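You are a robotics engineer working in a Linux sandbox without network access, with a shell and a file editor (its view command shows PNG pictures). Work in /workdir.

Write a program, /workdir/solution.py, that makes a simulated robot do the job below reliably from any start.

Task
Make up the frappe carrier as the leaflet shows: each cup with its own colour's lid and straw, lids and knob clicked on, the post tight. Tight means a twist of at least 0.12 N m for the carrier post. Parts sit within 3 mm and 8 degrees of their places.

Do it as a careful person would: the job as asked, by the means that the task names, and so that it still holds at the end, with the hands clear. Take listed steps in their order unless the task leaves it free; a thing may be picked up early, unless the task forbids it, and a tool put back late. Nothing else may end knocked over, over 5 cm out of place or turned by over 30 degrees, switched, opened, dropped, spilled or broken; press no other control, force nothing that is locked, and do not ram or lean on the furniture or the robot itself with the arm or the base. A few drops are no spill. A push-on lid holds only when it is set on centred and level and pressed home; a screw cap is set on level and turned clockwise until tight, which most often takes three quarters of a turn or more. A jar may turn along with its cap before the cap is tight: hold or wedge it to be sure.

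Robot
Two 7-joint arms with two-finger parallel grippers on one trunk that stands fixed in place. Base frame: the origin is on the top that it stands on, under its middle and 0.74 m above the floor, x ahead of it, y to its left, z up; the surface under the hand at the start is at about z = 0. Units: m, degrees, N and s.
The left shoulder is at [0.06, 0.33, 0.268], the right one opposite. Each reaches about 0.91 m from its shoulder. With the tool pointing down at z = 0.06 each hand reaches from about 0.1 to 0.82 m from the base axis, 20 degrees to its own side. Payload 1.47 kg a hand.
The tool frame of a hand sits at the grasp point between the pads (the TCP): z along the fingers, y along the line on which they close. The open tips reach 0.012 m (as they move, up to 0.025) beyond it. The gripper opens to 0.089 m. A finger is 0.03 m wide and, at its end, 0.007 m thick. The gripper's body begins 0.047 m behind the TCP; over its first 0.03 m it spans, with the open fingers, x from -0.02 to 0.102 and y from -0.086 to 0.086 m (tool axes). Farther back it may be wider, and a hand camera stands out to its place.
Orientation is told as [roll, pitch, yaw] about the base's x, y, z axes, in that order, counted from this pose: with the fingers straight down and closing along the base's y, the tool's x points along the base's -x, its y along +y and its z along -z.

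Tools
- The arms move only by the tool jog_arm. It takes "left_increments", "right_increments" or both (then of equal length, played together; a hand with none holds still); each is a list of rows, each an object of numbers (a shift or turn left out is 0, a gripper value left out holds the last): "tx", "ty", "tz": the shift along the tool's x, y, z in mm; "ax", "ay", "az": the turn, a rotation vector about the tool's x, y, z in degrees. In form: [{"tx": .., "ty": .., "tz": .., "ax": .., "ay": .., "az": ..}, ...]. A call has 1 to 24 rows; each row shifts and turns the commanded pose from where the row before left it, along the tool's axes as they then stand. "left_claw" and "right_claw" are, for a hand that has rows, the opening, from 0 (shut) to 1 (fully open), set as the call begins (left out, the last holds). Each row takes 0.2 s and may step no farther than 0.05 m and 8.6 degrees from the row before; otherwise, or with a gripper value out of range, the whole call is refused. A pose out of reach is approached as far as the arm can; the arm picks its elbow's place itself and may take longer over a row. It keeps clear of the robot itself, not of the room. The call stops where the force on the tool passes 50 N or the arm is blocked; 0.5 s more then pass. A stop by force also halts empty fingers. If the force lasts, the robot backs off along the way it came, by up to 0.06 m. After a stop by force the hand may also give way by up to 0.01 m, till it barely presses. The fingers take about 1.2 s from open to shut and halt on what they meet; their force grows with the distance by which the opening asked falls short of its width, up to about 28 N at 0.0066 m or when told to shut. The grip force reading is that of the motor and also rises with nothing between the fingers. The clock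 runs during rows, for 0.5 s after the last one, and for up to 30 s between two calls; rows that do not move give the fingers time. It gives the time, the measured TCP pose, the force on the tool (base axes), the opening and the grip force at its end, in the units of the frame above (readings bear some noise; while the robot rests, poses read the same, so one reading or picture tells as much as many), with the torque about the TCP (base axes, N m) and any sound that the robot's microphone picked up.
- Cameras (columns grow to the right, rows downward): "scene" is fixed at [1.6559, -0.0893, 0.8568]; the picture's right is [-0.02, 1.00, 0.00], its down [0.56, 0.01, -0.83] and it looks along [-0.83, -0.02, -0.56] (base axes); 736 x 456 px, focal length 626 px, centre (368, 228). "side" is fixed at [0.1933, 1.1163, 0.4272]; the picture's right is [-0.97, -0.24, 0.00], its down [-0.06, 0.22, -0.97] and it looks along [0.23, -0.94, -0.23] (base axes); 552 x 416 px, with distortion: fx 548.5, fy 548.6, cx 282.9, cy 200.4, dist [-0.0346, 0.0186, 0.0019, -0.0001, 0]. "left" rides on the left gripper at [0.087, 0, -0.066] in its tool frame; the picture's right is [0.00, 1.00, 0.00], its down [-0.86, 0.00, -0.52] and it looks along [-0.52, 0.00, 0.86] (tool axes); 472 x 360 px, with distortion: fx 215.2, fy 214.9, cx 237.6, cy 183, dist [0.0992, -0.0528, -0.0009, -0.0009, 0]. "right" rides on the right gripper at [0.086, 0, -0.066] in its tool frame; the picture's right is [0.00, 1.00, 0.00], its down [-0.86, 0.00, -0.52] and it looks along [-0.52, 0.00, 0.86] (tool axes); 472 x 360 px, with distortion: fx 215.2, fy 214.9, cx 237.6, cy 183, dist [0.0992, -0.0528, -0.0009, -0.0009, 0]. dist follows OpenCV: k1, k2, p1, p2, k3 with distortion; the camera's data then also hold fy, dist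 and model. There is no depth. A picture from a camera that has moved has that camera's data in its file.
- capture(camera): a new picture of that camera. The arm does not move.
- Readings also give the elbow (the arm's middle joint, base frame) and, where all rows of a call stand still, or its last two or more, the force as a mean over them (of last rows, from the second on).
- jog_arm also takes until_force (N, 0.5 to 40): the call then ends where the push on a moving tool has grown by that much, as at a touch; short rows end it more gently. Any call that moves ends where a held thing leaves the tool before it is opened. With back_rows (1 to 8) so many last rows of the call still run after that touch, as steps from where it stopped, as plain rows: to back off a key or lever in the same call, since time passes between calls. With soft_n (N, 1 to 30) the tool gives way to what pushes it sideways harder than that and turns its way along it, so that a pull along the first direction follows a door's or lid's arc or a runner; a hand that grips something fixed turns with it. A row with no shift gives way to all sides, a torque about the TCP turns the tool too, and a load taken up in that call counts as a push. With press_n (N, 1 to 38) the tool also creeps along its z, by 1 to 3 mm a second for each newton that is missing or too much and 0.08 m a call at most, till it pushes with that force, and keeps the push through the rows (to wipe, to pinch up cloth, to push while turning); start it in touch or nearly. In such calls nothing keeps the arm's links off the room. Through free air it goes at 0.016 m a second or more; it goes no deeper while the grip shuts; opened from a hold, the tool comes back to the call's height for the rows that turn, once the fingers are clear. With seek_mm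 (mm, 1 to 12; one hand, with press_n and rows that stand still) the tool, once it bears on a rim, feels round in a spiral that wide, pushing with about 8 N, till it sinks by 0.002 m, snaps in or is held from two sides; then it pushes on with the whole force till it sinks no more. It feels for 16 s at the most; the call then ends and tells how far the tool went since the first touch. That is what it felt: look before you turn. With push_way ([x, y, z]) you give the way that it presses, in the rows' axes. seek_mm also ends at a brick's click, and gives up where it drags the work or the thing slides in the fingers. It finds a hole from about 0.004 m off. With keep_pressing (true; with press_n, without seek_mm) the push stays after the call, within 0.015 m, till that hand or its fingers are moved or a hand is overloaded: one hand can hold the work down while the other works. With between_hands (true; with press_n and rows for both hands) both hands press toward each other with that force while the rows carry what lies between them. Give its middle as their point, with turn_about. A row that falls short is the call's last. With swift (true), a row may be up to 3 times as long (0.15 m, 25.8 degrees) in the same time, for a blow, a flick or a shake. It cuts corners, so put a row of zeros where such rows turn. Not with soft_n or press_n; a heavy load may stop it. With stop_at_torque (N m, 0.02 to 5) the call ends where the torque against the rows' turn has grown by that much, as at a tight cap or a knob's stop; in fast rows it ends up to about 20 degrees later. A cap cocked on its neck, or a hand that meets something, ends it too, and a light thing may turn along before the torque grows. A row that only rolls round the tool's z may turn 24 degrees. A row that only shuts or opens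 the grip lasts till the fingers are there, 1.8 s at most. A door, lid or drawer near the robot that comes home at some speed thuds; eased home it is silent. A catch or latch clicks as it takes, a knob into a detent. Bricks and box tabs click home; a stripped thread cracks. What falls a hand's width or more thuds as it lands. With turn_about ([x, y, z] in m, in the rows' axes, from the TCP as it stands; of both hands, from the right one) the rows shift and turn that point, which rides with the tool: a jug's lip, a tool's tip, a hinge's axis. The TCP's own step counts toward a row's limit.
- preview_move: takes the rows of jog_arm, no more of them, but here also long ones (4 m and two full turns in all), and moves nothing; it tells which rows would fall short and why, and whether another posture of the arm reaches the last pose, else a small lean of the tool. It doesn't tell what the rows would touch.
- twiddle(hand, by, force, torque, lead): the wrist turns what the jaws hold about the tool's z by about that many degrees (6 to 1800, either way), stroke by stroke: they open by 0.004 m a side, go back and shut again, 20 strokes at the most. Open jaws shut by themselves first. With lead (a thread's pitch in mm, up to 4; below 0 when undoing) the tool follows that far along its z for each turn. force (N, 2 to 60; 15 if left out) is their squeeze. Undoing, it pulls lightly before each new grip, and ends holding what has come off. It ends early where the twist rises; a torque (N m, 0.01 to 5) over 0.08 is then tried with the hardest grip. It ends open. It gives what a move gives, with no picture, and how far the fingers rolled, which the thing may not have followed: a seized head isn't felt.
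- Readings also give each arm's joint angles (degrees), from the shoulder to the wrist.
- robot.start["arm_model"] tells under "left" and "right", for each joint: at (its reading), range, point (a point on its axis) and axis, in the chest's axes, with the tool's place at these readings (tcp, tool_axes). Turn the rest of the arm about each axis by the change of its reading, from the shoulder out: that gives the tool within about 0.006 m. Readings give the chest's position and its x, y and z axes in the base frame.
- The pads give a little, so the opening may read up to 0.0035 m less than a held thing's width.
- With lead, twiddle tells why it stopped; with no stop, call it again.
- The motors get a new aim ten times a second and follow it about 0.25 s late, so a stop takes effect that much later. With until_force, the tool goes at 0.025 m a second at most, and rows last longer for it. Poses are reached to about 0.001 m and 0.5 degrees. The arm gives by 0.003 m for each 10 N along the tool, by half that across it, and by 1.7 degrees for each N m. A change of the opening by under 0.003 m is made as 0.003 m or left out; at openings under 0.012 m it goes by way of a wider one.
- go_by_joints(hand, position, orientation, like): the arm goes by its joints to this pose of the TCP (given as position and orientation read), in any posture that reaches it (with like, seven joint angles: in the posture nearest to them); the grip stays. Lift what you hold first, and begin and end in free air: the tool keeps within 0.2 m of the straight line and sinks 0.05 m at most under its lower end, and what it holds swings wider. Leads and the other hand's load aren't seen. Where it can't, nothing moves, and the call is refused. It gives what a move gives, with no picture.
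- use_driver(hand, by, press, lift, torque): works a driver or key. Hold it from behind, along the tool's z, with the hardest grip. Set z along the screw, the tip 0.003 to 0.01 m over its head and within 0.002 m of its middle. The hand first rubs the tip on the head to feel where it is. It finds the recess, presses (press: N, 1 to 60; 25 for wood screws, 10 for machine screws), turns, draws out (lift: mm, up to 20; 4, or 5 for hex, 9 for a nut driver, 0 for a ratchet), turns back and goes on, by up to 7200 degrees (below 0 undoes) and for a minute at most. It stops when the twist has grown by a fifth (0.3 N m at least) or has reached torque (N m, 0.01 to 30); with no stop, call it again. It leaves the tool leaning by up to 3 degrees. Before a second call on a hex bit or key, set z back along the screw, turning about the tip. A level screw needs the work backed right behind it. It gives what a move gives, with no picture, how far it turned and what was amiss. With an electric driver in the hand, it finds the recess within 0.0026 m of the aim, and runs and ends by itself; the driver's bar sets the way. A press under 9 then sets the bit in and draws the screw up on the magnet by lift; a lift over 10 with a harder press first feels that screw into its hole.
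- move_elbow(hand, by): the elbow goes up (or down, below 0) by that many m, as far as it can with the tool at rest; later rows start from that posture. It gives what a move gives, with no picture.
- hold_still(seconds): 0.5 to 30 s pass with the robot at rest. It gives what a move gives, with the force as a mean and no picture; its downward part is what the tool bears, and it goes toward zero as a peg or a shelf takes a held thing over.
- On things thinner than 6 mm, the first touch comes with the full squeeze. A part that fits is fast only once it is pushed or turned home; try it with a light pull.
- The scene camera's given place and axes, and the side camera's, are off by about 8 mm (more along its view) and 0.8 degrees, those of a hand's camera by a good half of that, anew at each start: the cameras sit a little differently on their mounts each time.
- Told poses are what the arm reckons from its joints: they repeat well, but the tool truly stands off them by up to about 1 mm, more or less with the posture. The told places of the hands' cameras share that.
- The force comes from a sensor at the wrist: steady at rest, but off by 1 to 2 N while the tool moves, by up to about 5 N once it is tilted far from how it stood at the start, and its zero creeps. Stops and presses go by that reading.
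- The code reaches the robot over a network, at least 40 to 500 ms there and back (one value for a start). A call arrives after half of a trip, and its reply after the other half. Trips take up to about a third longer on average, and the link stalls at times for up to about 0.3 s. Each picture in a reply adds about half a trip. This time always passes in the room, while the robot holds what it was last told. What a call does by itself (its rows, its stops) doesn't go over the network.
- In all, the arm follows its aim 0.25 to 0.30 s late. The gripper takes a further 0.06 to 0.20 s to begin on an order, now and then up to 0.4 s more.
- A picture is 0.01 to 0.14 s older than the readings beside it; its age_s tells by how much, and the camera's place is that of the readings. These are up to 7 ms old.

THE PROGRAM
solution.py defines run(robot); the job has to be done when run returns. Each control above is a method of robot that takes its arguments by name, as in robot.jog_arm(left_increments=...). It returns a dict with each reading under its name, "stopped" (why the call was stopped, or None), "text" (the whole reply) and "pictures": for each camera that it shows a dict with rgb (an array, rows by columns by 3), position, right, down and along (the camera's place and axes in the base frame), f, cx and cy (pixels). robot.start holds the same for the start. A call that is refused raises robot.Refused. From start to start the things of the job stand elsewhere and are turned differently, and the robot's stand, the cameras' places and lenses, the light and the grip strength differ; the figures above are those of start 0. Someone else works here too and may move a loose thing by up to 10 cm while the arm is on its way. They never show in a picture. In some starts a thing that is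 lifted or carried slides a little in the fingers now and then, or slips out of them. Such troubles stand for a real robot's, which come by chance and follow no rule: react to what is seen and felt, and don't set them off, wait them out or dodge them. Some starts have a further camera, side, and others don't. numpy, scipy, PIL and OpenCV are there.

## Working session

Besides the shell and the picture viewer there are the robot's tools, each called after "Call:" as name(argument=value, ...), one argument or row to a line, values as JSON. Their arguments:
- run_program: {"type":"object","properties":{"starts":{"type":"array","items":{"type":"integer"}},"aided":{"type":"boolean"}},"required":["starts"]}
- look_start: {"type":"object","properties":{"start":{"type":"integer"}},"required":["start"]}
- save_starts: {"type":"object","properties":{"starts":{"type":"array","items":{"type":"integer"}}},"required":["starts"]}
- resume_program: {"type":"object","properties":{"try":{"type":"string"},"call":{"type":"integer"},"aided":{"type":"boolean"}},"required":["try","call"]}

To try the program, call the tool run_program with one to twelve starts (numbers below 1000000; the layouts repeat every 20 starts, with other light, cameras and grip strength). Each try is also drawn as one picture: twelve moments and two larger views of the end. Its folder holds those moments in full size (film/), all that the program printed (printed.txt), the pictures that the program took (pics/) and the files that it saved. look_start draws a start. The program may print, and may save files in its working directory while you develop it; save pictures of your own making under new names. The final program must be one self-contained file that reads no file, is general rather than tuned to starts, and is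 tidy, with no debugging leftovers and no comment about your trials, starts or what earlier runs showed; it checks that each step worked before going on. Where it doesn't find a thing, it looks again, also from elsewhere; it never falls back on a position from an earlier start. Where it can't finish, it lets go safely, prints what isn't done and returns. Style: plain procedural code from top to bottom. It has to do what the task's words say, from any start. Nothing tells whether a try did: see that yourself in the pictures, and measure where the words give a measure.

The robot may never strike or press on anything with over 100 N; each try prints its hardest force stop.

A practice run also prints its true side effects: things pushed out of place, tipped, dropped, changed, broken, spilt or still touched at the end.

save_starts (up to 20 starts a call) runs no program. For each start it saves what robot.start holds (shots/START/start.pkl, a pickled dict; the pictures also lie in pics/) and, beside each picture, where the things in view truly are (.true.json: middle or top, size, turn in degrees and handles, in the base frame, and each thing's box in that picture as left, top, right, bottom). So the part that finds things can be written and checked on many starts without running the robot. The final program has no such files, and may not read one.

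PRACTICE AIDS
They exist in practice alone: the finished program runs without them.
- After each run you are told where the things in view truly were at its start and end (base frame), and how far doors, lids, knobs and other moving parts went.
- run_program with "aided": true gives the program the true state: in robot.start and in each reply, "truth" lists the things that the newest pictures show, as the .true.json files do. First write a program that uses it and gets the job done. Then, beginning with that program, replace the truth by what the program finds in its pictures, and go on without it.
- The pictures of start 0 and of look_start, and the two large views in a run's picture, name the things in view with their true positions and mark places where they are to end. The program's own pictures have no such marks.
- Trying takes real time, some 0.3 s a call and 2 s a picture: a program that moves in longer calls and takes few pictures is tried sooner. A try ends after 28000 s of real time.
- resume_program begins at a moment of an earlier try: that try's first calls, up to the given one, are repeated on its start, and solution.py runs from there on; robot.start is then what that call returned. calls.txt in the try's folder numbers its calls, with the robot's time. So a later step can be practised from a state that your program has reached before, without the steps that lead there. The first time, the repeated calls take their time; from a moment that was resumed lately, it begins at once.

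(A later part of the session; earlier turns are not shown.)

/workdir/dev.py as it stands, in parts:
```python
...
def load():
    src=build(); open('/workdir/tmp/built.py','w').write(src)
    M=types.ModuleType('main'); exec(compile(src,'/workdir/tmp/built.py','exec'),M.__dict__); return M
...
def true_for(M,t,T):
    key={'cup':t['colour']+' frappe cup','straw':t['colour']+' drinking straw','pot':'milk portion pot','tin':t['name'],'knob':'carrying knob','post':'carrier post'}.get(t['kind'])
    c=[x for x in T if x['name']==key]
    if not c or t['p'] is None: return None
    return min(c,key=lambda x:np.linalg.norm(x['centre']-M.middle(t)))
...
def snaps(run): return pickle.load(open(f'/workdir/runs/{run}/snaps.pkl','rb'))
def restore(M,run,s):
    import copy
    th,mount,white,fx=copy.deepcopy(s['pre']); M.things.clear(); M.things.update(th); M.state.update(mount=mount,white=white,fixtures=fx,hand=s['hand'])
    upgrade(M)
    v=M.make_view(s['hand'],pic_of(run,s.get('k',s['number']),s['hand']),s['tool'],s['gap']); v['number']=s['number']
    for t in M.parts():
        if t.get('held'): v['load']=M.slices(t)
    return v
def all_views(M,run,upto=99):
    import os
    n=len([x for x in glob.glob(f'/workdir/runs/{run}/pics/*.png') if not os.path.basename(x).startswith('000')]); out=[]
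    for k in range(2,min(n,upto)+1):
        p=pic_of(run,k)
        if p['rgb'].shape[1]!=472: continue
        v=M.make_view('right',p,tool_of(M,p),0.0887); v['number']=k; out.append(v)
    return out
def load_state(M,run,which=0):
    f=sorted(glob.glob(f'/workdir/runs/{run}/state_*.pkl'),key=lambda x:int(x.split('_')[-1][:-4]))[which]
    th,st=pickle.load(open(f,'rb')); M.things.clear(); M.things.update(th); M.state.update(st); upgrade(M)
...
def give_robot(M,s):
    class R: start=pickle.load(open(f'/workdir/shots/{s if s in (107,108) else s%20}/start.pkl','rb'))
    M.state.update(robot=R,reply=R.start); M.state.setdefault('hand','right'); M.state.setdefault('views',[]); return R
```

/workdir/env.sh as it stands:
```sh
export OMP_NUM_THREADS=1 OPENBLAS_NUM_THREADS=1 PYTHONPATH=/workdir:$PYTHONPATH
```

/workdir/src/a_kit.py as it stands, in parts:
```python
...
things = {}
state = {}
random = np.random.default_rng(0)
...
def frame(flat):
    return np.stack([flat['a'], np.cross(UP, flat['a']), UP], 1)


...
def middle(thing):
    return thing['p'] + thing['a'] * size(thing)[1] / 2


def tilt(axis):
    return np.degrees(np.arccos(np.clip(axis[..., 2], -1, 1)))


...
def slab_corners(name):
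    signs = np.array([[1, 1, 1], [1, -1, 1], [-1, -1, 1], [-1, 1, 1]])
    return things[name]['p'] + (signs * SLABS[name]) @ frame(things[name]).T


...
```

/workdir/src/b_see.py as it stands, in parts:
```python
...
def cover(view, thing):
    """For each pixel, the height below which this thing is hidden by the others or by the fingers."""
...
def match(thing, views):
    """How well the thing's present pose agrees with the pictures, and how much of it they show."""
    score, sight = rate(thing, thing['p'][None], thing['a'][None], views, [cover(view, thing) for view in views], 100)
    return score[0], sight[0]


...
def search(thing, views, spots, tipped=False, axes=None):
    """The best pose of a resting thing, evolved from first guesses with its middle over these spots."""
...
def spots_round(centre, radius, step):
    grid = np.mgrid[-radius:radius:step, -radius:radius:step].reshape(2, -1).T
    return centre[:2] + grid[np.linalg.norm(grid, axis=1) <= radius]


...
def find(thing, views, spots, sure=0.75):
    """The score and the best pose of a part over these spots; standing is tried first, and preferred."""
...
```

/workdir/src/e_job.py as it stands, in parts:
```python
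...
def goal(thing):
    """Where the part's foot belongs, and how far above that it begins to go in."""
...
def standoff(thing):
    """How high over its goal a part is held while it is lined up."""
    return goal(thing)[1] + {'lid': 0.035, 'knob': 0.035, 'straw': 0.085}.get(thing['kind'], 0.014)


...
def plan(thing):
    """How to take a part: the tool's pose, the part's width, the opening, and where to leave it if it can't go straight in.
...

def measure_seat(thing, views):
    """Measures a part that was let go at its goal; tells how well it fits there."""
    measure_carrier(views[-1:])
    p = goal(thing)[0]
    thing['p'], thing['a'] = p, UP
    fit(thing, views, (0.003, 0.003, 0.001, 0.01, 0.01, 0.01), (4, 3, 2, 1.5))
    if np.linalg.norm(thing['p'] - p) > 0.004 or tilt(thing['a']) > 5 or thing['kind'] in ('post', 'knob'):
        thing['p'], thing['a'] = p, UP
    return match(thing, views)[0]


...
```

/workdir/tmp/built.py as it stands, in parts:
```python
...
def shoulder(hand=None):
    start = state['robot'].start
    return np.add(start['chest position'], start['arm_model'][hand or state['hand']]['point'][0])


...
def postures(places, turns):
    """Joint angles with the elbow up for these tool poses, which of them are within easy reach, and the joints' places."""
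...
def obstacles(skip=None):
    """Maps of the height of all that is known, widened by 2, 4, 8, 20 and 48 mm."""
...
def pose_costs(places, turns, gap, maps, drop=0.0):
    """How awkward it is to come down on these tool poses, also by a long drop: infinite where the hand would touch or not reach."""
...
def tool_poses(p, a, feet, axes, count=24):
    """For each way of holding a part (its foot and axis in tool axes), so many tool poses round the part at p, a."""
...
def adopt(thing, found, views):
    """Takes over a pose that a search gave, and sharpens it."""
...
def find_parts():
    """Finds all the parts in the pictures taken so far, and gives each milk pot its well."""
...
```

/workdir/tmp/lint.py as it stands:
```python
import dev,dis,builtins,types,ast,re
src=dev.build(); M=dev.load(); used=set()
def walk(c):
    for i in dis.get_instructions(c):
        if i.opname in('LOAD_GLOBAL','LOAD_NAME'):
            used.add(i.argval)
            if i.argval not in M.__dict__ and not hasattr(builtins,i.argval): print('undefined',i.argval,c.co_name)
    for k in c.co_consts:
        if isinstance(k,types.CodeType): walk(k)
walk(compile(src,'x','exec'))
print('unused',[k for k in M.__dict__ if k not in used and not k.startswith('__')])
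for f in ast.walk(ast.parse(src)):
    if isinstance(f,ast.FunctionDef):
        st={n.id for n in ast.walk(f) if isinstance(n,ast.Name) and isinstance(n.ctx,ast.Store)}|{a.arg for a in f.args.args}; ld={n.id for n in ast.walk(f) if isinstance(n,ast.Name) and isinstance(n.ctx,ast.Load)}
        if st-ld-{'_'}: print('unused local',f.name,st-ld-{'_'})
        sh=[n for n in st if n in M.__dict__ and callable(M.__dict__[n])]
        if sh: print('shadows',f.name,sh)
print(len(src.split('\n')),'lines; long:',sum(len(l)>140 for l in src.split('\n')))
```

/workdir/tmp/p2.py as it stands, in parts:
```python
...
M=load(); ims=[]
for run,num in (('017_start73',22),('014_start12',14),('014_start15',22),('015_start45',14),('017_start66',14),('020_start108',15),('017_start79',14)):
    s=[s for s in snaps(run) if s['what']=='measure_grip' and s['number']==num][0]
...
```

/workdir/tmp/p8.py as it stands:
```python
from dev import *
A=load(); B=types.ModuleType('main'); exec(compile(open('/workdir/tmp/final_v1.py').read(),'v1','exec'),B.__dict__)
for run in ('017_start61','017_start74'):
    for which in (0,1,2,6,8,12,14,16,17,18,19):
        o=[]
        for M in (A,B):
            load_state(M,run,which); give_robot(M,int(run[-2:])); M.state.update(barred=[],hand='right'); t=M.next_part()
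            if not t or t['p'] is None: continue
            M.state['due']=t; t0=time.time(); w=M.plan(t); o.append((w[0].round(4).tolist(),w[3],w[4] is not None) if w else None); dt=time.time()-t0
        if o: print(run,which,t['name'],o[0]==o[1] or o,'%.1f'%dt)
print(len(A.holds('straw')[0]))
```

```bash
cd /workdir; . ./env.sh; cat > tmp/f137.py <<'E'
from dev import *
M=load(); run='023_start137'
load_state(M,run,0); give_robot(M,137); M.state['hand']='right'
views=all_views(M,run,11); print(len(views)); M.state['views']=views
for k in range(2):
    M.random=np.random.default_rng(k)
    for t in M.things.values():
        if t['kind'] in M.SHAPES: t.update(p=None,a=M.UP)
    M.things['rack']['p']=None
    t0=time.time(); M.find_parts(); print('%.0f s'%(time.time()-t0))
    print([(t['name'],round(float(t['score']),2),t['p'].round(3).tolist(),round(float(M.tilt(t['a'])))) for t in M.things.values() if t['kind'] in M.SHAPES and t['p'] is not None])
t=M.things['milk pot 4']
ims=[]
for v in views[4:10]:
    h=M.cover(v,t); im=np.clip(v['image'][:,:,::-1],0,255).astype(np.uint8); im[h>0.03]//=2; im[h>0.1,2]=200; ims.append(im)
cv2.imwrite('tmp/o.png',np.vstack([np.hstack(ims[:3]),np.hstack(ims[3:6])]))
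E
python3 tmp/f137.py
```

```text
10
68 s
[('red cup', 0.74, [0.66, -0.336, 0.009], 0), ('yellow cup', 0.74, [0.637, -0.11, 0.009], 0), ('green cup', 0.76, [0.599, -0.386, 0.009], 0), ('blue cup', 0.73, [0.493, -0.364, 0.008], 0), ('red lid', 0.61, [0.677, -0.202, 0.008], 0), ('yellow lid', 0.59, [0.737, -0.263, 0.008], 0), ('green lid', 0.64, [0.824, -0.303, 0.008], 0), ('blue lid', 0.67, [0.804, -0.418, 0.009], 0), ('red straw', 0.65, [0.237, 0.055, 0.01], 0), ('yellow straw', 0.58, [0.262, 0.029, 0.01], 0), ('green straw', 0.65, [0.211, 0.081, 0.009], 0), ('blue straw', 0.66, [0.186, 0.106, 0.01], 0), ('sugar tin', 0.64, [0.325, -0.011, 0.008], 0), ('coffee tin', 0.71, [0.309, 0.089, 0.008], 0), ('knob', 0.57, [0.22, -0.028, 0.008], 0), ('post', 0.66, [0.266, -0.074, 0.008], 0), ('milk pot 1', 0.72, [0.512, 0.02, 0.008], 0), ('milk pot 2', 0.7, [0.384, -0.239, 0.008], 0), ('milk pot 3', 0.68, [0.272, 0.15, 0.008], 0), ('milk pot 4', 0.56, [0.431, 0.162, 0.005], 20)]
68 s
[('red cup', 0.74, [0.66, -0.336, 0.009], 0), ('yellow cup', 0.74, [0.637, -0.11, 0.009], 0), ('green cup', 0.76, [0.599, -0.386, 0.009], 0), ('blue cup', 0.73, [0.493, -0.364, 0.008], 0), ('red lid', 0.61, [0.677, -0.202, 0.008], 0), ('yellow lid', 0.59, [0.737, -0.263, 0.008], 0), ('green lid', 0.64, [0.824, -0.303, 0.008], 0), ('blue lid', 0.67, [0.804, -0.418, 0.009], 0), ('red straw', 0.66, [0.237, 0.055, 0.01], 0), ('yellow straw', 0.58, [0.262, 0.029, 0.01], 0), ('green straw', 0.64, [0.211, 0.081, 0.009], 0), ('blue straw', 0.66, [0.186, 0.106, 0.01], 0), ('sugar tin', 0.64, [0.325, -0.011, 0.008], 0), ('coffee tin', 0.7, [0.309, 0.089, 0.008], 0), ('knob', 0.57, [0.22, -0.028, 0.008], 0), ('post', 0.66, [0.266, -0.074, 0.008], 0), ('milk pot 1', 0.72, [0.512, 0.02, 0.008], 0), ('milk pot 2',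 0.7, [0.384, -0.239, 0.008], 0), ('milk pot 3', 0.67, [0.272, 0.15, 0.008], 0), ('milk pot 4', 0.57, [0.431, 0.162, 0.005], 20)]
```

View /workdir/tmp/o.png

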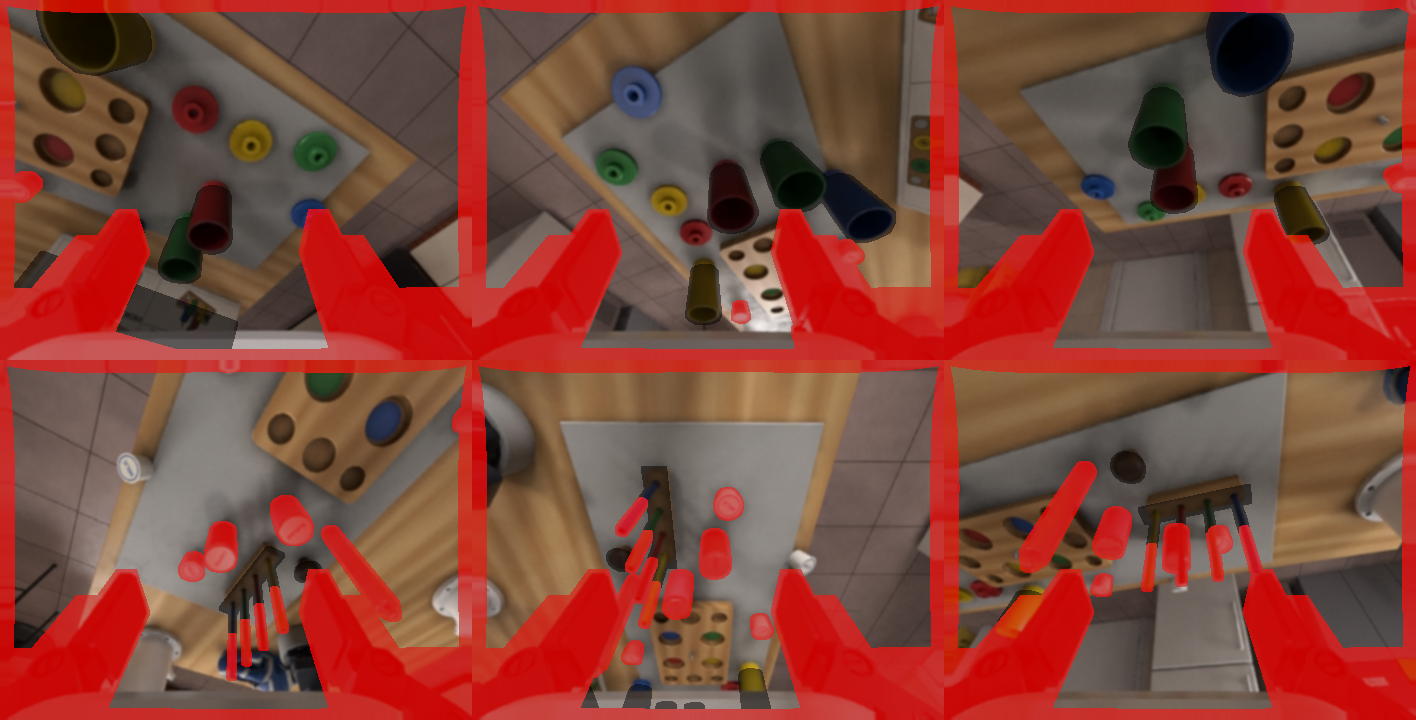

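```bash
cd /workdir; . ./env.sh; (python3 tmp/p8.py > tmp/p8.out 2>&1 &) ; cat tmp/mc3.py; for s in 129 132 134 139; do grep -n "fell short" runs/023_start$s/log.txt | grep PRINT | head -3 | cut -c1-140; done
```

```text
from dev import *
M=load()
cases=[o for p in (0,1) for o in pickle.load(open(f'tmp/mc1_{p}.pkl','rb')) if not o[4][0]]
cases+=[('020_start107','red straw',*pickle.load(open('tmp/straw107.pkl','rb')),0)]
for run,name,p,a,w in cases+[('015_start43','blue straw',None,None,0)]:
    s=int(run.split('start')[1]); load_state(M,run,{107:-5,43:-1}.get(s,-3)); give_robot(M,s); M.state.update(barred=[],hand='right',fixtures=M.STAND)
    t=M.things[name]; M.state['due']=t; t['placed']=False
    if p is not None: t['p'],t['a']=p,a
    o=''; t0=time.time()
    for hand in('right','left'):
        w=M.plan_with(hand,t)
        if w: o=f"{hand} {w[0].round(3)} lean {M.tilt(-w[1][:,2]):.0f} roll {w[1][2,1]:.2f} gap {w[3]:.3f} stop {w[4] is not None}"; break
    print(run,M.middle(t).round(3),t['a'].round(2),'carrier %.3f'%M.inside('carrier',M.middle(t)),o,'%.1fs'%(time.time()-t0))
1252: 641 1613.1  PRINT yellow straw: the arm was stopped: it fell short
1262: 646 1623.7  PRINT yellow straw: the arm was stopped: it fell short
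1271: 650 1633.2  PRINT yellow straw: the arm was stopped: it fell short
894: 469 1254.6  PRINT green cup: the arm was stopped: it fell short
1733: 917 2421.8  PRINT yellow straw: the arm was stopped: it fell short
1759: 931 2453.8  PRINT yellow straw: the arm was stopped: it fell short
1586: 788 1898.8  PRINT green straw: the arm was stopped: it fell short
1596: 793 1909.2  PRINT green straw: the arm was stopped: it fell short
1608: 800 1925.0  PRINT green straw: the arm was stopped: it fell short
1266: 638 1572.1  PRINT yellow straw: the arm was stopped: it fell short
1277: 644 1586.1  PRINT yellow straw: the arm was stopped: it fell short
1287: 649 1596.9  PRINT yellow straw: the arm was stopped: it fell short
```

```bash
cd /workdir; . ./env.sh; cat > tmp/r3.py <<'E'
from dev import *
M=load()
for s,n,name in ((129,641,'yellow straw'),(132,917,'yellow straw'),(134,788,'green straw'),(139,638,'yellow straw')):
    run=f'023_start{s}'; S=[x for x in snaps(run) if x['n']<n]
    x=[x for x in S if x['what']=='locate' and x['name']==name][-1]
    give_robot(M,s); M.state.update(barred=[],count=0); v=restore(M,run,x); t=M.things[name]; M.state['due']=t; M.state['hand']='right'
    t0=time.time(); w=M.plan(t)
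    print(s,M.middle(t).round(3),t['a'].round(2),'goal',M.goal(t)[0].round(3),None if not w else (w[0].round(3),'lean %.0f'%M.tilt(-w[1][:,2]),w[4]),'%.1f'%(time.time()-t0))
    if w:
        held=((t['p']-w[0])@w[1],t['a']@w[1]); print('   held',held[0].round(3),'lean in hand %.0f'%M.tilt(-held[1]))
        t['held']=held
        pl,tu=M.tool_poses(M.goal(t)[0],M.UP,*(np.array([v]) for v in held))
        for drop in(0,M.standoff(t)):
            c=M.pose_costs(pl+0.003*M.UP,tu,w[3],M.obstacles(),drop); i=np.argmin(c)
            d=np.linalg.norm(M.postures(pl[i:i+1],tu[i:i+1])[2][0,5]+(M.standoff(t)+0.025)*M.UP-M.shoulder())
            print('   drop',round(drop,3),np.isfinite(c).sum(),c[i].round(2),'wrist %.3f'%d)
E
python3 tmp/r3.py; cat tmp/p8.out
```

```text
129 [ 0.603 -0.332  0.012] [-0.5  -0.87  0.  ] goal [ 0.497 -0.106  0.018] (array([ 0.569, -0.392,  0.038]), 'lean 45', None) 1.6
   held [0.084 0.    0.119] lean in hand 45
   drop 0 8 0.45 wrist 0.699
   drop 0.199 4 0.47 wrist 0.616
132 [ 0.392 -0.018  0.032] [-0.72  0.7   0.  ] goal [ 0.569 -0.101  0.018] (array([0.346, 0.037, 0.045]), 'lean 41', None) 1.0
   held [0.12  0.    0.086] lean in hand 60
   drop 0 3 0.8 wrist 0.679
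   drop 0.2 2 0.82 wrist 0.631
134 [0.391 0.114 0.012] [ 0.98 -0.18 -0.01] goal [ 0.506 -0.038  0.018] (array([0.459, 0.101, 0.037]), 'lean 45', None) 0.9
   held [ 0.084 -0.     0.119] lean in hand 45
   drop 0 7 0.46 wrist 0.687
   drop 0.2 6 0.47 wrist 0.650
139 [ 0.637 -0.298  0.013] [-0.44 -0.9  -0.  ] goal [ 0.499 -0.102  0.018] (array([ 0.606, -0.36 ,  0.038]), 'lean 45', None) 0.9
   held [ 0.084 -0.     0.119] lean in hand 45
   drop 0 7 0.45 wrist 0.686
   drop 0.199 4 0.47 wrist 0.618
```

```bash
cd /workdir; . ./env.sh; cat tmp/p8.out; grep -n -E "INJECT|PRINT|FAILED|= (study|find|has_moved|plan|adopt).*straw" runs/023_start133/log.txt | awk -F: '$1>1200' | cut -c1-210 | tail -60
```

```text
1629: 843 2122.2     = adopt None yellow straw p [ 0.5918 -0.0823  0.1433] tilt 130.5 ERR [13.8 11.3 15.6] true tilt 50  
1630: 843 2122.2    = study True yellow straw p [ 0.5058 -0.1572  0.0459] tilt 49.5 ERR [13.8 11.3 15.6] true tilt 50 m 0.61/0.5 v189 cpu 5.8
1632: 843 2122.2  PRINT yellow straw: there is no way to take the yellow straw
1639: 846 2130.2   = plan ([0.5864, -0.079, 0.1494],..,0.0080,0.0220) yellow straw p [ 0.5058 -0.1572  0.0459] tilt 49.5 ERR [13.8 11.3 15.6] true tilt 50  
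1655: 858 2157.2     = find (0.4637,[0.5565, -0.143, 0.1529],[0.2382, 0.5766, -0.7815]) yellow straw p [ 0.5058 -0.1572  0.0459] tilt 49.5 ERR [13.8 11.3 15.6] true tilt 50  cpu 2.6
1656: 858 2157.2     = adopt None yellow straw p [ 0.5057 -0.157   0.0463] tilt 49.7 ERR [13.9 11.5 15.8] true tilt 50  
1657: 858 2157.2     = adopt None yellow straw p [ 0.5569 -0.143   0.1533] tilt 141.6 ERR [40.  30.8 15.5] true tilt 50  
1658: 858 2157.2    = study True yellow straw p [ 0.5561 -0.1447  0.1557] tilt 141.6 ERR [39.3 29.1 17.9] true tilt 50 m 0.29/0.6 v193 cpu 5.8
1660: 858 2157.2   = plan ([0.581, -0.1509, 0.1506],..,0.0080,0.0220) yellow straw p [ 0.5561 -0.1447  0.1557] tilt 141.6 ERR [39.3 29.1 17.9] true tilt 50  cpu 7.4
1676: 870 2194.8     = find (0.4304,[0.503, -0.1624, 0.0397],[0.5532, 0.5149, 0.6549]) yellow straw p [ 0.5561 -0.1447  0.1557] tilt 141.6 ERR [39.3 29.1 17.9] true tilt 50  cpu 2.6
1677: 870 2194.8     = adopt None yellow straw p [ 0.556  -0.1449  0.1536] tilt 139.1 ERR [38.5 32.  17.9] true tilt 50  
1678: 870 2194.8     = adopt None yellow straw p [ 0.5033 -0.1616  0.0392] tilt 48.5 ERR [9.7 7.4 9.8] true tilt 50  
1679: 870 2194.8    = study False yellow straw p [ 0.4955 -0.1687  0.0299] tilt 48.5 ERR [2.  0.3 0.5] true tilt 50 m 0.61/0.5 v197 cpu 6.1
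1694: 878 2222.7     = find (0.5358,[0.5909, -0.0509, 0.2136],[0.3003, -0.5226, -0.7979]) yellow straw   cpu 2.7
1695: 878 2222.7     = adopt None yellow straw p [ 0.5917 -0.0518  0.2148] tilt 144.5 ERR [79.1 41.8 74.8] true tilt 50  
1707: 885 2246.8      = find (0.4287,[0.6299, -0.0965, 0.01],[-0.0286, -0.1617, 0.9864]) yellow straw p [ 0.5917 -0.0518  0.2148] tilt 144.5 ERR [79.1 41.8 74.8] true tilt 50  cpu 2.3
1708: 885 2246.8      = adopt None yellow straw p [ 0.5905 -0.0519  0.2142] tilt 143.5 ERR [78.1 40.7 74.8] true tilt 50  
1709: 885 2246.8      = adopt None yellow straw p [ 0.6285 -0.0945  0.011 ] tilt 10.7 ERR [92.3 22.6  5.7] true tilt 50  
1710: 885 2246.8     = study False yellow straw p [ 0.6285 -0.0945  0.011 ] tilt 10.7 ERR [92.3 22.6  5.7] true tilt 50 m 0.30/0.5 v203 cpu 5.0
1713: 885 2246.8     = find (0.3607,[0.622, -0.0903, 0.01],[-0.0007, -0.1564, 0.9877]) yellow straw   cpu 4.2
1737: 900 2296.1     = find (0.4132,[0.4972, -0.1663, 0.0324],[0.5594, 0.5, 0.6611]) yellow straw   cpu 7.1
1738: 900 2296.1     = adopt None yellow straw p [ 0.4952 -0.1671  0.0329] tilt 49.3 ERR [2.9 1.5 2.8] true tilt 50  
1749: 906 2326.7      = find (0.5773,[0.4952, -0.165, 0.0305],[0.5632, 0.4856, 0.6686]) yellow straw p [ 0.4952 -0.1671  0.0329] tilt 49.3 ERR [2.9 1.5 2.8] true tilt 50  
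1750: 906 2326.7      = adopt None yellow straw p [ 0.492  -0.169   0.0327] tilt 50.2 ERR [ 0.5 -0.2  1.7] true tilt 50  
1751: 906 2326.7     = study True yellow straw p [ 0.492  -0.169   0.0327] tilt 50.2 ERR [ 0.5 -0.2  1.7] true tilt 50 m 0.66/0.7 v212 cpu 4.2
1754: 906 2326.7   = plan None yellow straw p [ 0.492  -0.169   0.0327] tilt 50.2 ERR [ 0.5 -0.2  1.7] true tilt 50  cpu 2.5
1755: 906 2326.7   = plan None yellow straw p [ 0.492  -0.169   0.0327] tilt 50.2 ERR [ 0.5 -0.2  1.7] true tilt 50  
1757: 906 2326.7    = plan None yellow straw p [ 0.492  -0.169   0.0327] tilt 50.2 ERR [ 0.5 -0.2  1.7] true tilt 50  
1758: 906 2326.7    = plan None yellow straw p [ 0.492  -0.169   0.0327] tilt 50.2 ERR [ 0.5 -0.2  1.7] true tilt 50  
1759: 906 2326.7    = plan None yellow straw p [ 0.492  -0.169   0.0327] tilt 50.2 ERR [ 0.5 -0.2  1.7] true tilt 50  
1760: 906 2326.7    = plan None yellow straw p [ 0.492  -0.169   0.0327] tilt 50.2 ERR [ 0.5 -0.2  1.7] true tilt 50  
1776: 914 2363.0    = find (0.4767,[0.5113, -0.1589, 0.03],[0.4897, 0.48, 0.7279]) yellow straw   cpu 2.3
1777: 914 2363.0    = adopt None yellow straw p [ 0.5122 -0.1546  0.0281] tilt 40.8 ERR [13.2  9.6  5.8] true tilt 50  
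1789: 921 2387.5     = find (0.4985,[0.5036, -0.155, 0.0524],[0.6314, 0.498, 0.5945]) yellow straw p [ 0.5122 -0.1546  0.0281] tilt 40.8 ERR [13.2  9.6  5.8] true tilt 50  cpu 2.1
1790: 921 2387.5     = adopt None yellow straw p [ 0.502  -0.1626  0.0359] tilt 47.8 ERR [8.1 5.8 7.2] true tilt 50  
1791: 921 2387.5     = adopt None yellow straw p [ 0.5062 -0.1553  0.0511] tilt 51.7 ERR [16.1 13.7 18.5] true tilt 50  
1792: 921 2387.5    = study True yellow straw p [ 0.5032 -0.1578  0.048 ] tilt 51.7 ERR [13.1 11.2 15.4] true tilt 50 m 0.65/0.6 v218 cpu 4.4
1794: 921 2387.5  PRINT yellow straw: there is no way to take the yellow straw
1800: 924 2394.3 FAILED yellow straw
1803: 924 2394.3   = plan ([0.2451, 0.1144, 0.1651],..,0.0080,0.0220) green straw p [0.2451 0.1144 0.0103] tilt 0.0 ERR [-0.9 -0.6  0.3] true tilt 0  
1817: 934 2410.9    INJECT green straw
1819: 935 2415.0  PRINT green straw: the green straw slipped out of the fingers
1836: 944 2435.7    = find (0.7862,[0.3264, 0.1232, 0.0119],[0.5013, -0.8653, -0.0021]) green straw   cpu 2.5
1837: 944 2435.7    = adopt None green straw p [0.3268 0.1228 0.0121] tilt 90.5 ERR [ 0.4 -1.2 -0.5] true tilt 90  
1849: 951 2460.2     = find (0.7881,[0.3268, 0.1234, 0.0116],[0.4971, -0.8677, 0.0072]) green straw p [0.3268 0.1228 0.0121] tilt 90.5 ERR [ 0.4 -1.2 -0.5] true tilt 90  cpu 2.3
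1850: 951 2460.2     = adopt None green straw p [0.3263 0.1229 0.0133] tilt 90.3 ERR [-0.  -1.   0.9] true tilt 90  
1851: 951 2460.2     = adopt None green straw p [0.3274 0.1236 0.0089] tilt 88.2 ERR [ 0.3 -0.6 -0.8] true tilt 90  
1852: 951 2460.2    = study True green straw p [0.3274 0.1236 0.0089] tilt 88.2 ERR [ 0.3 -0.6 -0.8] true tilt 90 m 0.75/1.0 v225 cpu 5.3
1856: 951 2460.2   = plan ([0.394, 0.0061, 0.0362],..,0.0080,0.0220) green straw p [0.3274 0.1236 0.0089] tilt 88.2 ERR [ 0.3 -0.6 -0.8] true tilt 90  
1899: 973 2514.9   = plan ([0.2199, 0.1397, 0.1649],..,0.0080,0.0220) blue straw p [0.2199 0.1397 0.0101] tilt 0.0 ERR [-0.1 -1.3  0.1] true tilt 0  
1916: 986 2540.2    INJECT blue straw
1918: 987 2543.6  PRINT blue straw: the blue straw slipped out of the fingers
1936: 997 2564.0    = find (0.8349,[0.4566, -0.2931, 0.0036],[-0.9704, 0.2416, 0.0015]) blue straw   cpu 2.2
1937: 997 2564.0    = adopt None blue straw p [ 0.4566 -0.2934  0.0036] tilt 90.0 ERR [ 0.8 -0.4 -0.4] true tilt 90  
1949:1004 2586.3     = find (0.8322,[0.4561, -0.2933, 0.0042],[-0.9703, 0.2417, -0.0039]) blue straw p [ 0.4566 -0.2934  0.0036] tilt 90.0 ERR [ 0.8 -0.4 -0.4] true tilt 90  cpu 2.1
1950:1004 2586.3     = adopt None blue straw p [ 0.456  -0.2938  0.0042] tilt 90.2 ERR [ 0.2 -0.6 -0.1] true tilt 90  
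1951:1004 2586.3     = adopt None blue straw p [ 0.456  -0.2938  0.0042] tilt 90.2 ERR [ 0.2 -0.6 -0.1] true tilt 90  
1952:1004 2586.3    = study True blue straw p [ 0.3104 -0.2575  0.0037] tilt 89.8 ERR [ 0.2 -0.6 -0.1] true tilt 90 m 0.79/1.0 v235 cpu 4.8
1956:1004 2586.3   = plan ([0.4422, -0.2903, 0.0273],..,0.0080,0.0220) blue straw p [ 0.3104 -0.2575  0.0037] tilt 89.8 ERR [ 0.2 -0.6 -0.1] true tilt 90  
2017:1039 2671.6 PRINT All parts are in place.
```

```bash
cd /workdir; . ./env.sh; pgrep -af p8.py; cat tmp/p8.out; cat > tmp/f137b.py <<'E'
from dev import *
M=load()
for run,nums,name in (('023_start137',(196,197,198),'blue straw'),('023_start134',(116,117,118),'red straw'),('015_start45',(217,218,219),'green straw')):
    S={x['number']:x for x in snaps(run) if x['what']=='measure_seat'}
    give_robot(M,int(run.split('start')[1])); M.state.update(barred=[],count=0)
    views=[restore(M,run,S[n]) for n in nums]; t=M.things[name]; M.state['due']=t; t['placed']=False
    q=true_for(M,t,S[nums[-1]]['truth']); print(run,q['centre'],q['tilt'])
    for k in range(2):
        f=M.find(t,views,M.spots_round(M.middle(t),0.12,0.003),1); old=t['p'],t['a']
        M.adopt(t,f,views); print('  ',round(f[0],2),((M.middle(t)-q['centre'])*1000).round(1),round(M.tilt(t['a']),1),round(M.match(t,views)[0],2))
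        w=M.plan(t); print('     ',w and w[0])
        t['p'],t['a']=old
E
python3 tmp/f137b.py
```

```text
023_start137 [0.399, -0.104, 0.103] 5
   0.6 [ 0.3  1.9 -0.9] 6.6 0.59
      [ 0.4031 -0.1105  0.1814]
   0.6 [ 0.3  1.9 -0.9] 6.7 0.59
      [ 0.403  -0.1106  0.1813]
023_start134 [0.467, -0.173, 0.103] 0
   0.67 [ 0.3  0.7 -0. ] 0.0 0.68
      [ 0.4673 -0.1723  0.1827]
   0.68 [ 0.3  0.7 -0. ] 0.0 0.68
      [ 0.4673 -0.1723  0.1827]
015_start45 [0.437, -0.053, 0.103] 2
   0.67 [-1.3 -0.9 -0.1] 0.0 0.67
      [ 0.4357 -0.0539  0.1827]
   0.67 [-1.3 -0.9 -0.1] 0.0 0.67
      [ 0.4357 -0.0539  0.1827]
```

```bash
cd /workdir; . ./env.sh; grep -H "= study True" runs/01[57]*/log.txt runs/02*/log.txt | python3 -c "
import sys,re,collections
import numpy as np
n=0; bad=collections.defaultdict(list)
for l in sys.stdin:
    m=re.search(r'study True (.*?) p \[(.*?)\] tilt (\S+).*ERR \[(.*?)\] true tilt (\S+) m (\S+)',l)
    if not m: continue
    n+=1; e=np.linalg.norm(np.array(m.group(4).split(),float))
    if e>12: bad[l.split('/')[1],m.group(1)].append((round(e),np.array(m.group(2).split(),float).round(2).tolist(),m.group(6)))
print(n)
for k,v in bad.items(): print(k,len(v),v[:4])
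"; cat tmp/p8.out
```

```text
325
('015_start43', 'blue cup') 1 [(13, [0.41, -0.14, 0.13], '0.63/0.8')]
('015_start45', 'coffee tin') 5 [(955, [0.31, 0.45, 0.0], '0.52/1.0'), (948, [0.33, 0.46, 0.0], '0.49/1.0'), (957, [0.31, 0.49, 0.0], '0.51/1.0'), (962, [0.3, 0.46, 0.0], '0.55/1.0')]
('015_start46', 'red cup') 1 [(25, [0.5, -0.17, 0.14], '0.54/0.6')]
('022_start108', 'post') 5 [(209, [0.54, 0.06, 0.01], '0.59/1.0'), (229, [0.52, 0.07, 0.01], '0.68/1.0'), (241, [0.4, 0.2, 0.01], '0.60/1.0'), (270, [0.49, 0.11, 0.01], '0.61/1.0')]
('023_start133', 'yellow straw') 3 [(24, [0.51, -0.16, 0.05], '0.61/0.5'), (52, [0.56, -0.14, 0.16], '0.29/0.6'), (23, [0.5, -0.16, 0.05], '0.65/0.6')]
('023_start134', 'red straw') 1 [(18, [0.47, -0.17, 0.01], '0.45/0.9')]
('023_start137', 'milk pot 4') 12 [(426, [0.24, -0.5, 0.03], '0.42/1.0'), (423, [0.24, -0.5, 0.03], '0.64/1.0'), (433, [0.26, -0.51, 0.03], '0.44/1.0'), (433, [0.26, -0.51, 0.03], '0.42/1.0')]
017_start61 0 post True 2.3
017_start61 1 knob True 0.8
017_start61 2 milk pot 1 True 1.6
017_start61 6 sugar tin True 1.6
017_start61 8 red cup True 1.5
017_start61 12 red lid True 0.7
017_start61 14 green lid True 0.3
017_start61 16 red straw True 1.8
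017_start61 17 yellow straw True 1.7
017_start61 18 green straw True 1.6
017_start61 19 blue straw True 1.7
017_start74 0 post True 1.8
017_start74 1 knob True 0.5
017_start74 2 milk pot 1 True 1.2
017_start74 6 sugar tin True 0.9
017_start74 8 red cup True 0.8
017_start74 12 red lid True 0.3
017_start74 14 blue lid True 0.3
017_start74 16 blue lid True 0.2
017_start74 17 red straw True 1.1
017_start74 18 yellow straw True 1.6
017_start74 19 green straw True 1.5
1324
```

```bash
cd /workdir; . ./env.sh; cat mk.py; python3 mk.py final; python3 tmp/lint.py; awk 'length>132' solution.py | cut -c1-170; wc solution.py; diff tmp/final_v1.py solution.py | head -300
```

```text
import sys; sys.path.insert(0,'/workdir')
import dev
src=dev.build(); compile(src,'x','exec')
if sys.argv[1:]==['final']: open('/workdir/solution.py','w').write(src)
else:
    extra='entry=None; drop=0\n'+(open(sys.argv[1]).read() if sys.argv[1:] else '')
    open('/workdir/solution.py','w').write("import sys\nsys.path.insert(0,'/workdir')\nimport wrap\nSRC="+repr(src)+"\n"+extra+"def run(robot):\n    wrap.run_logged(robot,SRC,entry,drop)\n")
unused ['run']
1935 lines; long: 0
        if kind == 'straw' and rank and 0 < abs(abs(lean) - 90) < 50:  # Where it lies, a leaning hand takes it with the pads' corners.
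  1934  13327 100724 solution.py
49a50
> PROFILES['post top'] = [(0, 0.146, 0, None), (0.01, 0.146, 0, None), *PROFILES['post'][2:]]
87c88
<     'straw': [(90, 90)],
---
>     'straw': [(90, 90), (65, 90)],
169a171,178
> def front_strip():
>     """The strip of bare table along the mat's far side, as short pieces."""
>     mat = things['mat']
>     away = np.sign(mat['p'] @ frame(mat)[:, 1])
>     piece = np.array(list(itertools.product((0, 0.1), away * (SLABS['mat'][1] + np.array([0, 0.028])), (0.004, -0.025))))
>     return [mat['p'] + (piece + [x, 0, 0]) @ frame(mat).T for x in np.arange(-0.6, 0.55, 0.1)]
> 
> 
203a213,224
> def leaflet_strip(low, high):
>     """The corners of the leaflet's face between two lengths up its slope."""
>     leaflet = things['leaflet']
>     return leaflet['p'] + on_leaflet(np.array([-1, 1, 1, -1]) * LEAFLET[0], [low, low, high, high]) @ frame(leaflet).T
> 
> 
> def behind_leaflet(xy):
>     """Which points lie on the leaflet's slope or behind it, where no part can be."""
>     across, back = ((xy - things['leaflet']['p'][:2]) @ frame(things['leaflet'])[:2, :2]).T
>     return (np.abs(across) < LEAFLET[0]) & (back > 0.025)
> 
> 
243,247c264,266
<     leaflet = things['leaflet']
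<     for up in np.linspace(0, LEAFLET[1], 40) if leaflet['p'] is not None else []:
<         strip = on_leaflet(np.array([-1, 1, 1, -1]) * LEAFLET[0], [up, up, LEAFLET[1] + 0.01, LEAFLET[1] + 0.01])
<         strip[:, 2] = strip[0, 2] + leaflet_margin
<         pieces.append(leaflet['p'] + strip @ frame(leaflet).T)
---
>     for up in np.linspace(0, LEAFLET[1], 40) if things['leaflet']['p'] is not None else []:
>         strip = leaflet_strip(up, LEAFLET[1] + 0.01)
>         pieces.append(strip * [1, 1, 0] + (strip[0, 2] + leaflet_margin) * UP)
267c286
<     racked = (thing['kind'] == 'straw') & (axes[:, 2] > 0.98)
---
>     racked = (thing['kind'] == 'straw') & (axes[:, 2] > 0.98) & (np.abs(height - SLABS['carrier'][2]) > 0.002)
324a344,347
>     for up in np.arange(0.02, LEAFLET[1], 0.02) if thing['kind'] in SHAPES and not thing['held'] else []:
>         strip = leaflet_strip(up, LEAFLET[1])
>         if np.all((strip - view['eye']) @ view['axes'][:, 2] > 0.01):
>             fill(heights, project(view, strip), strip[0, 2] - 0.01)
328a352,353
>     for piece in front_strip() if thing['kind'] == 'post' and not thing['held'] else []:  # It looks like a post that lies.
>         fill(heights, project(view, piece), 9)
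520a546,547
>         if solid:
>             scores *= ~behind_leaflet(xy)
740,741c767,768
< def pose_costs(places, turns, gap, maps):
<     """How awkward it is to come down on these tool poses: infinite where the hand would touch or the arm not reach."""
---
> def pose_costs(places, turns, gap, maps, drop=0.0):
>     """How awkward it is to come down on these tool poses, also by a long drop: infinite where the hand would touch or not reach."""
761c788
<         easy &= (room > 0) & (np.linalg.norm(points[:, 5] + 0.07 * UP - shoulder(), axis=1) < 0.642)
---
>         easy &= (room > 0) & (np.linalg.norm(points[:, 5] + max(drop, 0.07) * UP - shoulder(), axis=1) < 0.642)
767,769c794,796
< def tool_poses(p, a, feet, axes):
<     """For each way of holding a part (its foot and axis in tool axes), 24 tool poses round the part at p, a."""
<     spokes = rings(np.array([[1.0, 0]]), a, 24)[0]
---
> def tool_poses(p, a, feet, axes, count=24):
>     """For each way of holding a part (its foot and axis in tool axes), so many tool poses round the part at p, a."""
>     spokes = rings(np.array([[1.0, 0]]), a, count)[0]
812a840,846
> def back_off(height):
>     """Takes the hand up; where the arm is stretched out too far for that, also a little toward the shoulder."""
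>     place, turn = tool_pose()
>     if rise(height, step=0.012):
>         follow([(place + height * UP + 0.03 * unit((shoulder() - place) * [1, 1, 0]), turn)], step=0.005, until_force=5)
> 
> 
985,986c1019,1020
<     """Takes the hand out to its own side and back."""
<     heading = 2.2 * np.sign(shoulder()[1])
---
>     """Takes the hand out to its own side: the left one back over the floor, the right one over the leaflet."""
>     heading = {'left': 2.2, 'right': -0.9}[state['hand']]
1047a1082
>         back_off(0.02)
1294c1329
<     slides = np.array([0.003 * across, 0.008 * np.cross(turn[:, 1], across)])
---
>     slides = np.array([0.003 * across, 0.008 * np.cross(turn[:, 1], across), 0.001 * turn[:, 1]])
1296c1331
<     unlikely = (0.06, 0.03 if lifted else 0.06, 0.08 if hangs else 0.05)
---
>     unlikely = (0.06, 0.03 if lifted else 0.06, 0.02, 0.08 if hangs else 0.05)
1298,1303c1333,1338
<     slips = np.outer(np.maximum(0, np.arange(-6, 4.2 * lifted, 0.1)), [0, 1, 0])
<     for spread, count in ((1, 3000), (0.35, 900), (0.12, 450)):
<         noise = random.normal(size=(count, 3)) * spread * random.choice([0, 0.5, 1, 1.4], (count, 3))
<         slips = np.vstack([slips, np.resize(slips, (count, 3)) + noise])
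<         swivel = turned(play * slips[:, 2:] * turn[:, 1])
<         feet, axes = pivot + swivel @ (thing['p'] - pivot) + slips[:, :2] @ slides, swivel @ thing['a']
---
>     slips = np.outer(np.maximum(0, np.arange(-6, 4.2 * lifted, 0.1)), [0, 1, 0, 0])
>     for spread, count in ((1, 3600), (0.35, 900), (0.12, 450)):
>         noise = random.normal(size=(count, 4)) * spread * random.choice([0, 0.5, 1, 1.4], (count, 4))
>         slips = np.vstack([slips, np.resize(slips, (count, 4)) + noise])
>         swivel = turned(play * slips[:, 3:] * turn[:, 1])
>         feet, axes = pivot + swivel @ (thing['p'] - pivot) + slips[:, :3] @ slides, swivel @ thing['a']
1306a1342,1344
>         if thing['kind'] == 'post':  # Its sides look the same however far it has slid.
>             top, shown = rate(dict(thing, kind='post top'), feet, axes, [view], [hidden], 60)
>             scores += 0.6 * (top - 0.35) * shown
1360a1399,1403
> def standoff(thing):
>     """How high over its goal a part is held while it is lined up."""
>     return goal(thing)[1] + {'lid': 0.035, 'knob': 0.035, 'straw': 0.085}.get(thing['kind'], 0.014)
> 
> 
1367,1368c1410,1414
<         for aside in (0, 0.008, -0.008) if rank < 2 or abs(lean) > 90 else (0,):
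<             cost = abs(lean) / 100 * fitting + 0.25 * rank + 0.3 * (aside != 0) + 3 * (kind == 'post' and (lean, aside) != (0, 0))
---
>         asides = [0, 0.008, -0.008] if rank < 2 or abs(lean) > 90 else [0]
>         if kind == 'straw' and rank and 0 < abs(abs(lean) - 90) < 50:  # Where it lies, a leaning hand takes it with the pads' corners.
>             asides.append(0.014 * -np.sign(axis[0] * axis[2]))
>         for aside in asides:
>             cost = abs(lean) / 100 * fitting + 0.25 * rank + 38 * abs(aside) + 3 * (kind == 'post' and (lean, aside) != (0, 0))
1401,1402c1447,1448
< def hold_costs(thing, p, a, maps, wanted=True):
<     """For each way to hold the part at this pose: the cost of the best tool pose, and that pose."""
---
> def hold_costs(thing, p, a, maps, wanted=True, count=24, drop=0.0):
>     """For each way to hold the part at this pose: the cost of the best of so many tool poses round it, and that pose."""
1404c1450
<     places, turns = tool_poses(p, a, feet, axes)
---
>     places, turns = tool_poses(p, a, feet, axes, count)
1407,1409c1453,1455
<         chosen = np.repeat(wanted & (gaps == gap), 24)
<         costs[chosen] = pose_costs(places[chosen], turns[chosen], gap, maps)
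<     best = np.arange(len(feet)) * 24 + costs.reshape(-1, 24).argmin(1)
---
>         chosen = np.repeat(wanted & (gaps == gap), count)
>         costs[chosen] = pose_costs(places[chosen], turns[chosen], gap, maps, drop)
>     best = np.arange(len(feet)) * count + costs.reshape(-1, count).argmin(1)
1455c1501
<         onward = own + (hold_costs(thing, goal(thing)[0], UP, maps, fitting & wanted)[0] if final else np.inf)
---
>         onward = own + (hold_costs(thing, goal(thing)[0], UP, maps, fitting & wanted, drop=standoff(thing))[0] if final else np.inf)
1460c1506,1507
<         here, places, turns = hold_costs(thing, thing['p'], thing['a'], {**maps, 8: maps[4], 48: maps[48] - 0.02})
---
>         tight = {**maps, 2: maps[2] - 0.001, 8: maps[4], 48: maps[48] - 0.02}
>         here, places, turns = hold_costs(thing, thing['p'], thing['a'], tight, count=72)
1607c1654
<     costs = pose_costs(places + 0.003 * UP, turns, thing['gap'], obstacles())
---
>     costs = pose_costs(places + 0.003 * UP, turns, thing['gap'], obstacles(), height)
1657d1703
<     clear = {'lid': 0.035, 'knob': 0.035, 'straw': 0.085}.get(thing['kind'], 0.014)
1659,1660c1705,1706
<         p, depth = goal(thing)
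<         if tilt(-thing['held'][1]) > LEANS[thing['kind']] or not carry(thing, p, UP, depth + clear):
---
>         p = goal(thing)[0]
>         if tilt(-thing['held'][1]) > LEANS[thing['kind']] or not carry(thing, p, UP, standoff(thing)):
1680a1727
>     dip, sunk = {'lid': (0.008, -0.004), 'straw': (0.028, 0.024)}.get(thing['kind'], (0.008, 0.004))
1689c1736
<         follow([aim(thing, spot + (depth - 0.008) * UP, UP)], step=0.0012, until_force=3)
---
>         follow([aim(thing, spot + (depth - dip) * UP, UP)], step=0.0012, until_force=3)
1691c1738
<         if above < depth + (0.004 if thing['kind'] == 'lid' else -0.004):
---
>         if above < depth - sunk:
1709,1710c1756,1758
<     if thing['kind'] != 'straw' or not follow([aim(thing, spot + 0.008 * UP, UP)], step=0.005, until_force=4):
<         follow([aim(thing, spot - 0.004 * UP, UP)], step=0.0012, until_force=3)
---
>     touched = thing['kind'] == 'straw' and follow([aim(thing, spot + 0.008 * UP, UP)], step=0.005, until_force=4)
>     if not touched and not follow([aim(thing, spot - 0.004 * UP, UP)], step=0.0012, until_force=3) and thing['kind'] in FASTENED:
>         return False
1740,1742c1788,1791
<         if 'torque asked' in str(call('twiddle', hand=state['hand'], by=turn, lead=1.25, torque=0.17)['stopped']):
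<             return True
<     return False
---
>         stopped = str(call('twiddle', hand=state['hand'], by=turn, lead=1.25, torque=0.17)['stopped'])
>         if 'torque asked' in stopped or 'nothing' in stopped:
>             break
>     return 'torque asked' in stopped
1756,1757c1805,1806
< def sits(thing):
<     """Looks whether a part stands in its place; where a picture leaves a doubt, from more sides."""
---
> def sits(thing, least):
>     """Looks whether a part stands in its place; in doubt from more sides, and then this share of a plain score will do."""
1762c1811
<             return not has_moved(thing, views, 0.12, 0.45) and thing['score'] > 0.6 * PLAIN[thing['kind']]
---
>             return not has_moved(thing, views, 0.12, 0.45) and thing['score'] > least * PLAIN[thing['kind']]
1788c1837
<         thing['placed'] = sits(thing)
---
>         thing['placed'] = sits(thing, 0.6)
1798c1847
<         rise(np.clip(0.25 - reading('position')[2], 0.01, 0.07), step=0.012)
---
>         back_off(np.clip(0.25 - reading('position')[2], 0.02, 0.07))
1800c1849
<         rise(0.04, step=0.01)
---
>         back_off(0.04)
1805c1854
<         seated = over_seat and sits(thing)
---
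>         seated = over_seat and sits(thing, 0.9)
```

```bash
cd /workdir; . ./env.sh; sed -i "s/        if kind == 'straw' and rank and 0 < abs(abs(lean) - 90) < 50:  # Where it lies, a leaning hand takes it with the pads' corners./        if kind == 'straw' and rank and 0 < abs(abs(lean) - 90) < 50:  # Where it lies, the pads' corners take it./" src/e_job.py; cat > tmp/lf.py <<'E'
from dev import *
M=load()
R=[]
for f in sorted(glob.glob('/workdir/runs/0[12]*/log.txt')):
    run=f.split('/')[-2]; s=int(run.split('start')[1])
    if run[:3] not in('014','015','017','023'): continue
    load_state(M,run,0); l=M.things['leaflet']; m=M.things['mat']
    c=M.slab_corners('mat'); edge=c[:,None]+(np.roll(c,1,0)-c)[:,None]*np.linspace(0,1,50)[:,None]; e=edge.reshape(-1,3)
    across,back=((e[:,:2]-l['p'][:2])@M.frame(l)[:2,:2]).T
    R.append((s%20,run,l['p'][:2].round(3).tolist(),round(float(np.degrees(np.arctan2(l['a'][1],l['a'][0])))),round(float(l['score']),2),'gap to mat %.3f'%-back[np.abs(across)<0.21].max()))
for r in sorted(R): print(*r)
E
python3 tmp/lf.py
```

```text
1 015_start41 [0.406, -0.479] 141 0.6 gap to mat 0.121
1 017_start61 [0.404, -0.48] 141 0.54 gap to mat 0.123
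2 014_start42 [0.476, -0.455] 130 0.52 gap to mat 0.109
2 017_start62 [0.476, -0.454] 130 0.45 gap to mat 0.109
3 015_start43 [0.446, -0.47] 141 0.65 gap to mat 0.085
4 015_start44 [0.462, -0.456] 143 0.51 gap to mat 0.057
4 017_start64 [0.462, -0.457] 143 0.49 gap to mat 0.060
5 015_start45 [0.482, -0.506] 142 0.66 gap to mat 0.084
6 015_start46 [0.522, -0.425] 130 0.57 gap to mat 0.054
6 017_start66 [0.521, -0.424] 129 0.57 gap to mat 0.051
7 015_start47 [0.484, -0.412] 144 0.54 gap to mat 0.060
8 014_start28 [0.487, -0.522] 136 0.55 gap to mat 0.111
8 015_start48 [0.488, -0.523] 136 0.53 gap to mat 0.113
8 023_start128 [0.487, -0.522] 136 0.48 gap to mat 0.112
9 014_start29 [0.413, -0.501] 119 0.65 gap to mat 0.100
9 015_start49 [0.411, -0.5] 119 0.58 gap to mat 0.100
9 023_start129 [0.41, -0.5] 119 0.59 gap to mat 0.100
10 014_start30 [0.366, -0.449] 140 0.33 gap to mat 0.190
10 015_start50 [0.391, -0.479] 142 0.51 gap to mat 0.128
10 023_start130 [0.396, -0.479] 140 0.47 gap to mat 0.131
11 014_start31 [0.458, -0.467] 140 0.61 gap to mat 0.081
11 015_start51 [0.456, -0.466] 139 0.56 gap to mat 0.082
11 023_start131 [0.454, -0.463] 139 0.6 gap to mat 0.081
12 014_start12 [0.495, -0.488] 121 0.63 gap to mat 0.091
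12 017_start72 [0.495, -0.485] 121 0.53 gap to mat 0.086
12 023_start132 [0.493, -0.484] 121 0.51 gap to mat 0.085
13 015_start53 [0.506, -0.412] 139 0.4 gap to mat 0.059
13 017_start73 [0.504, -0.407] 139 0.4 gap to mat 0.060
13 023_start133 [0.506, -0.408] 139 0.41 gap to mat 0.060
14 014_start14 [0.508, -0.445] 124 0.58 gap to mat 0.058
14 017_start74 [0.507, -0.44] 124 0.45 gap to mat 0.057
14 023_start134 [0.501, -0.443] 125 0.45 gap to mat 0.066
15 014_start15 [0.486, -0.431] 140 0.61 gap to mat 0.085
15 015_start55 [0.485, -0.429] 140 0.47 gap to mat 0.085
15 017_start75 [0.488, -0.429] 139 0.47 gap to mat 0.084
15 023_start135 [0.484, -0.428] 140 0.51 gap to mat 0.085
16 014_start16 [0.539, -0.453] 141 0.65 gap to mat 0.061
16 017_start76 [0.531, -0.453] 143 0.53 gap to mat 0.059
16 023_start136 [0.538, -0.448] 141 0.54 gap to mat 0.060
17 014_start17 [0.487, -0.512] 129 0.59 gap to mat 0.089
17 017_start77 [0.487, -0.514] 129 0.53 gap to mat 0.088
17 023_start137 [0.483, -0.51] 129 0.44 gap to mat 0.088
18 014_start18 [0.458, -0.456] 131 0.59 gap to mat 0.075
18 017_start78 [0.458, -0.455] 131 0.46 gap to mat 0.075
18 023_start138 [0.457, -0.456] 132 0.44 gap to mat 0.076
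19 014_start19 [0.458, -0.422] 135 0.61 gap to mat 0.063
19 017_start79 [0.456, -0.419] 135 0.5 gap to mat 0.064
19 023_start139 [0.456, -0.42] 135 0.45 gap to mat 0.064
```

```bash
cd /workdir; . ./env.sh; python3 mk.py final; python3 tmp/lint.py; cp solution.py tmp/final_v2.py
```

```text
unused ['run']
1935 lines; long: 0
```

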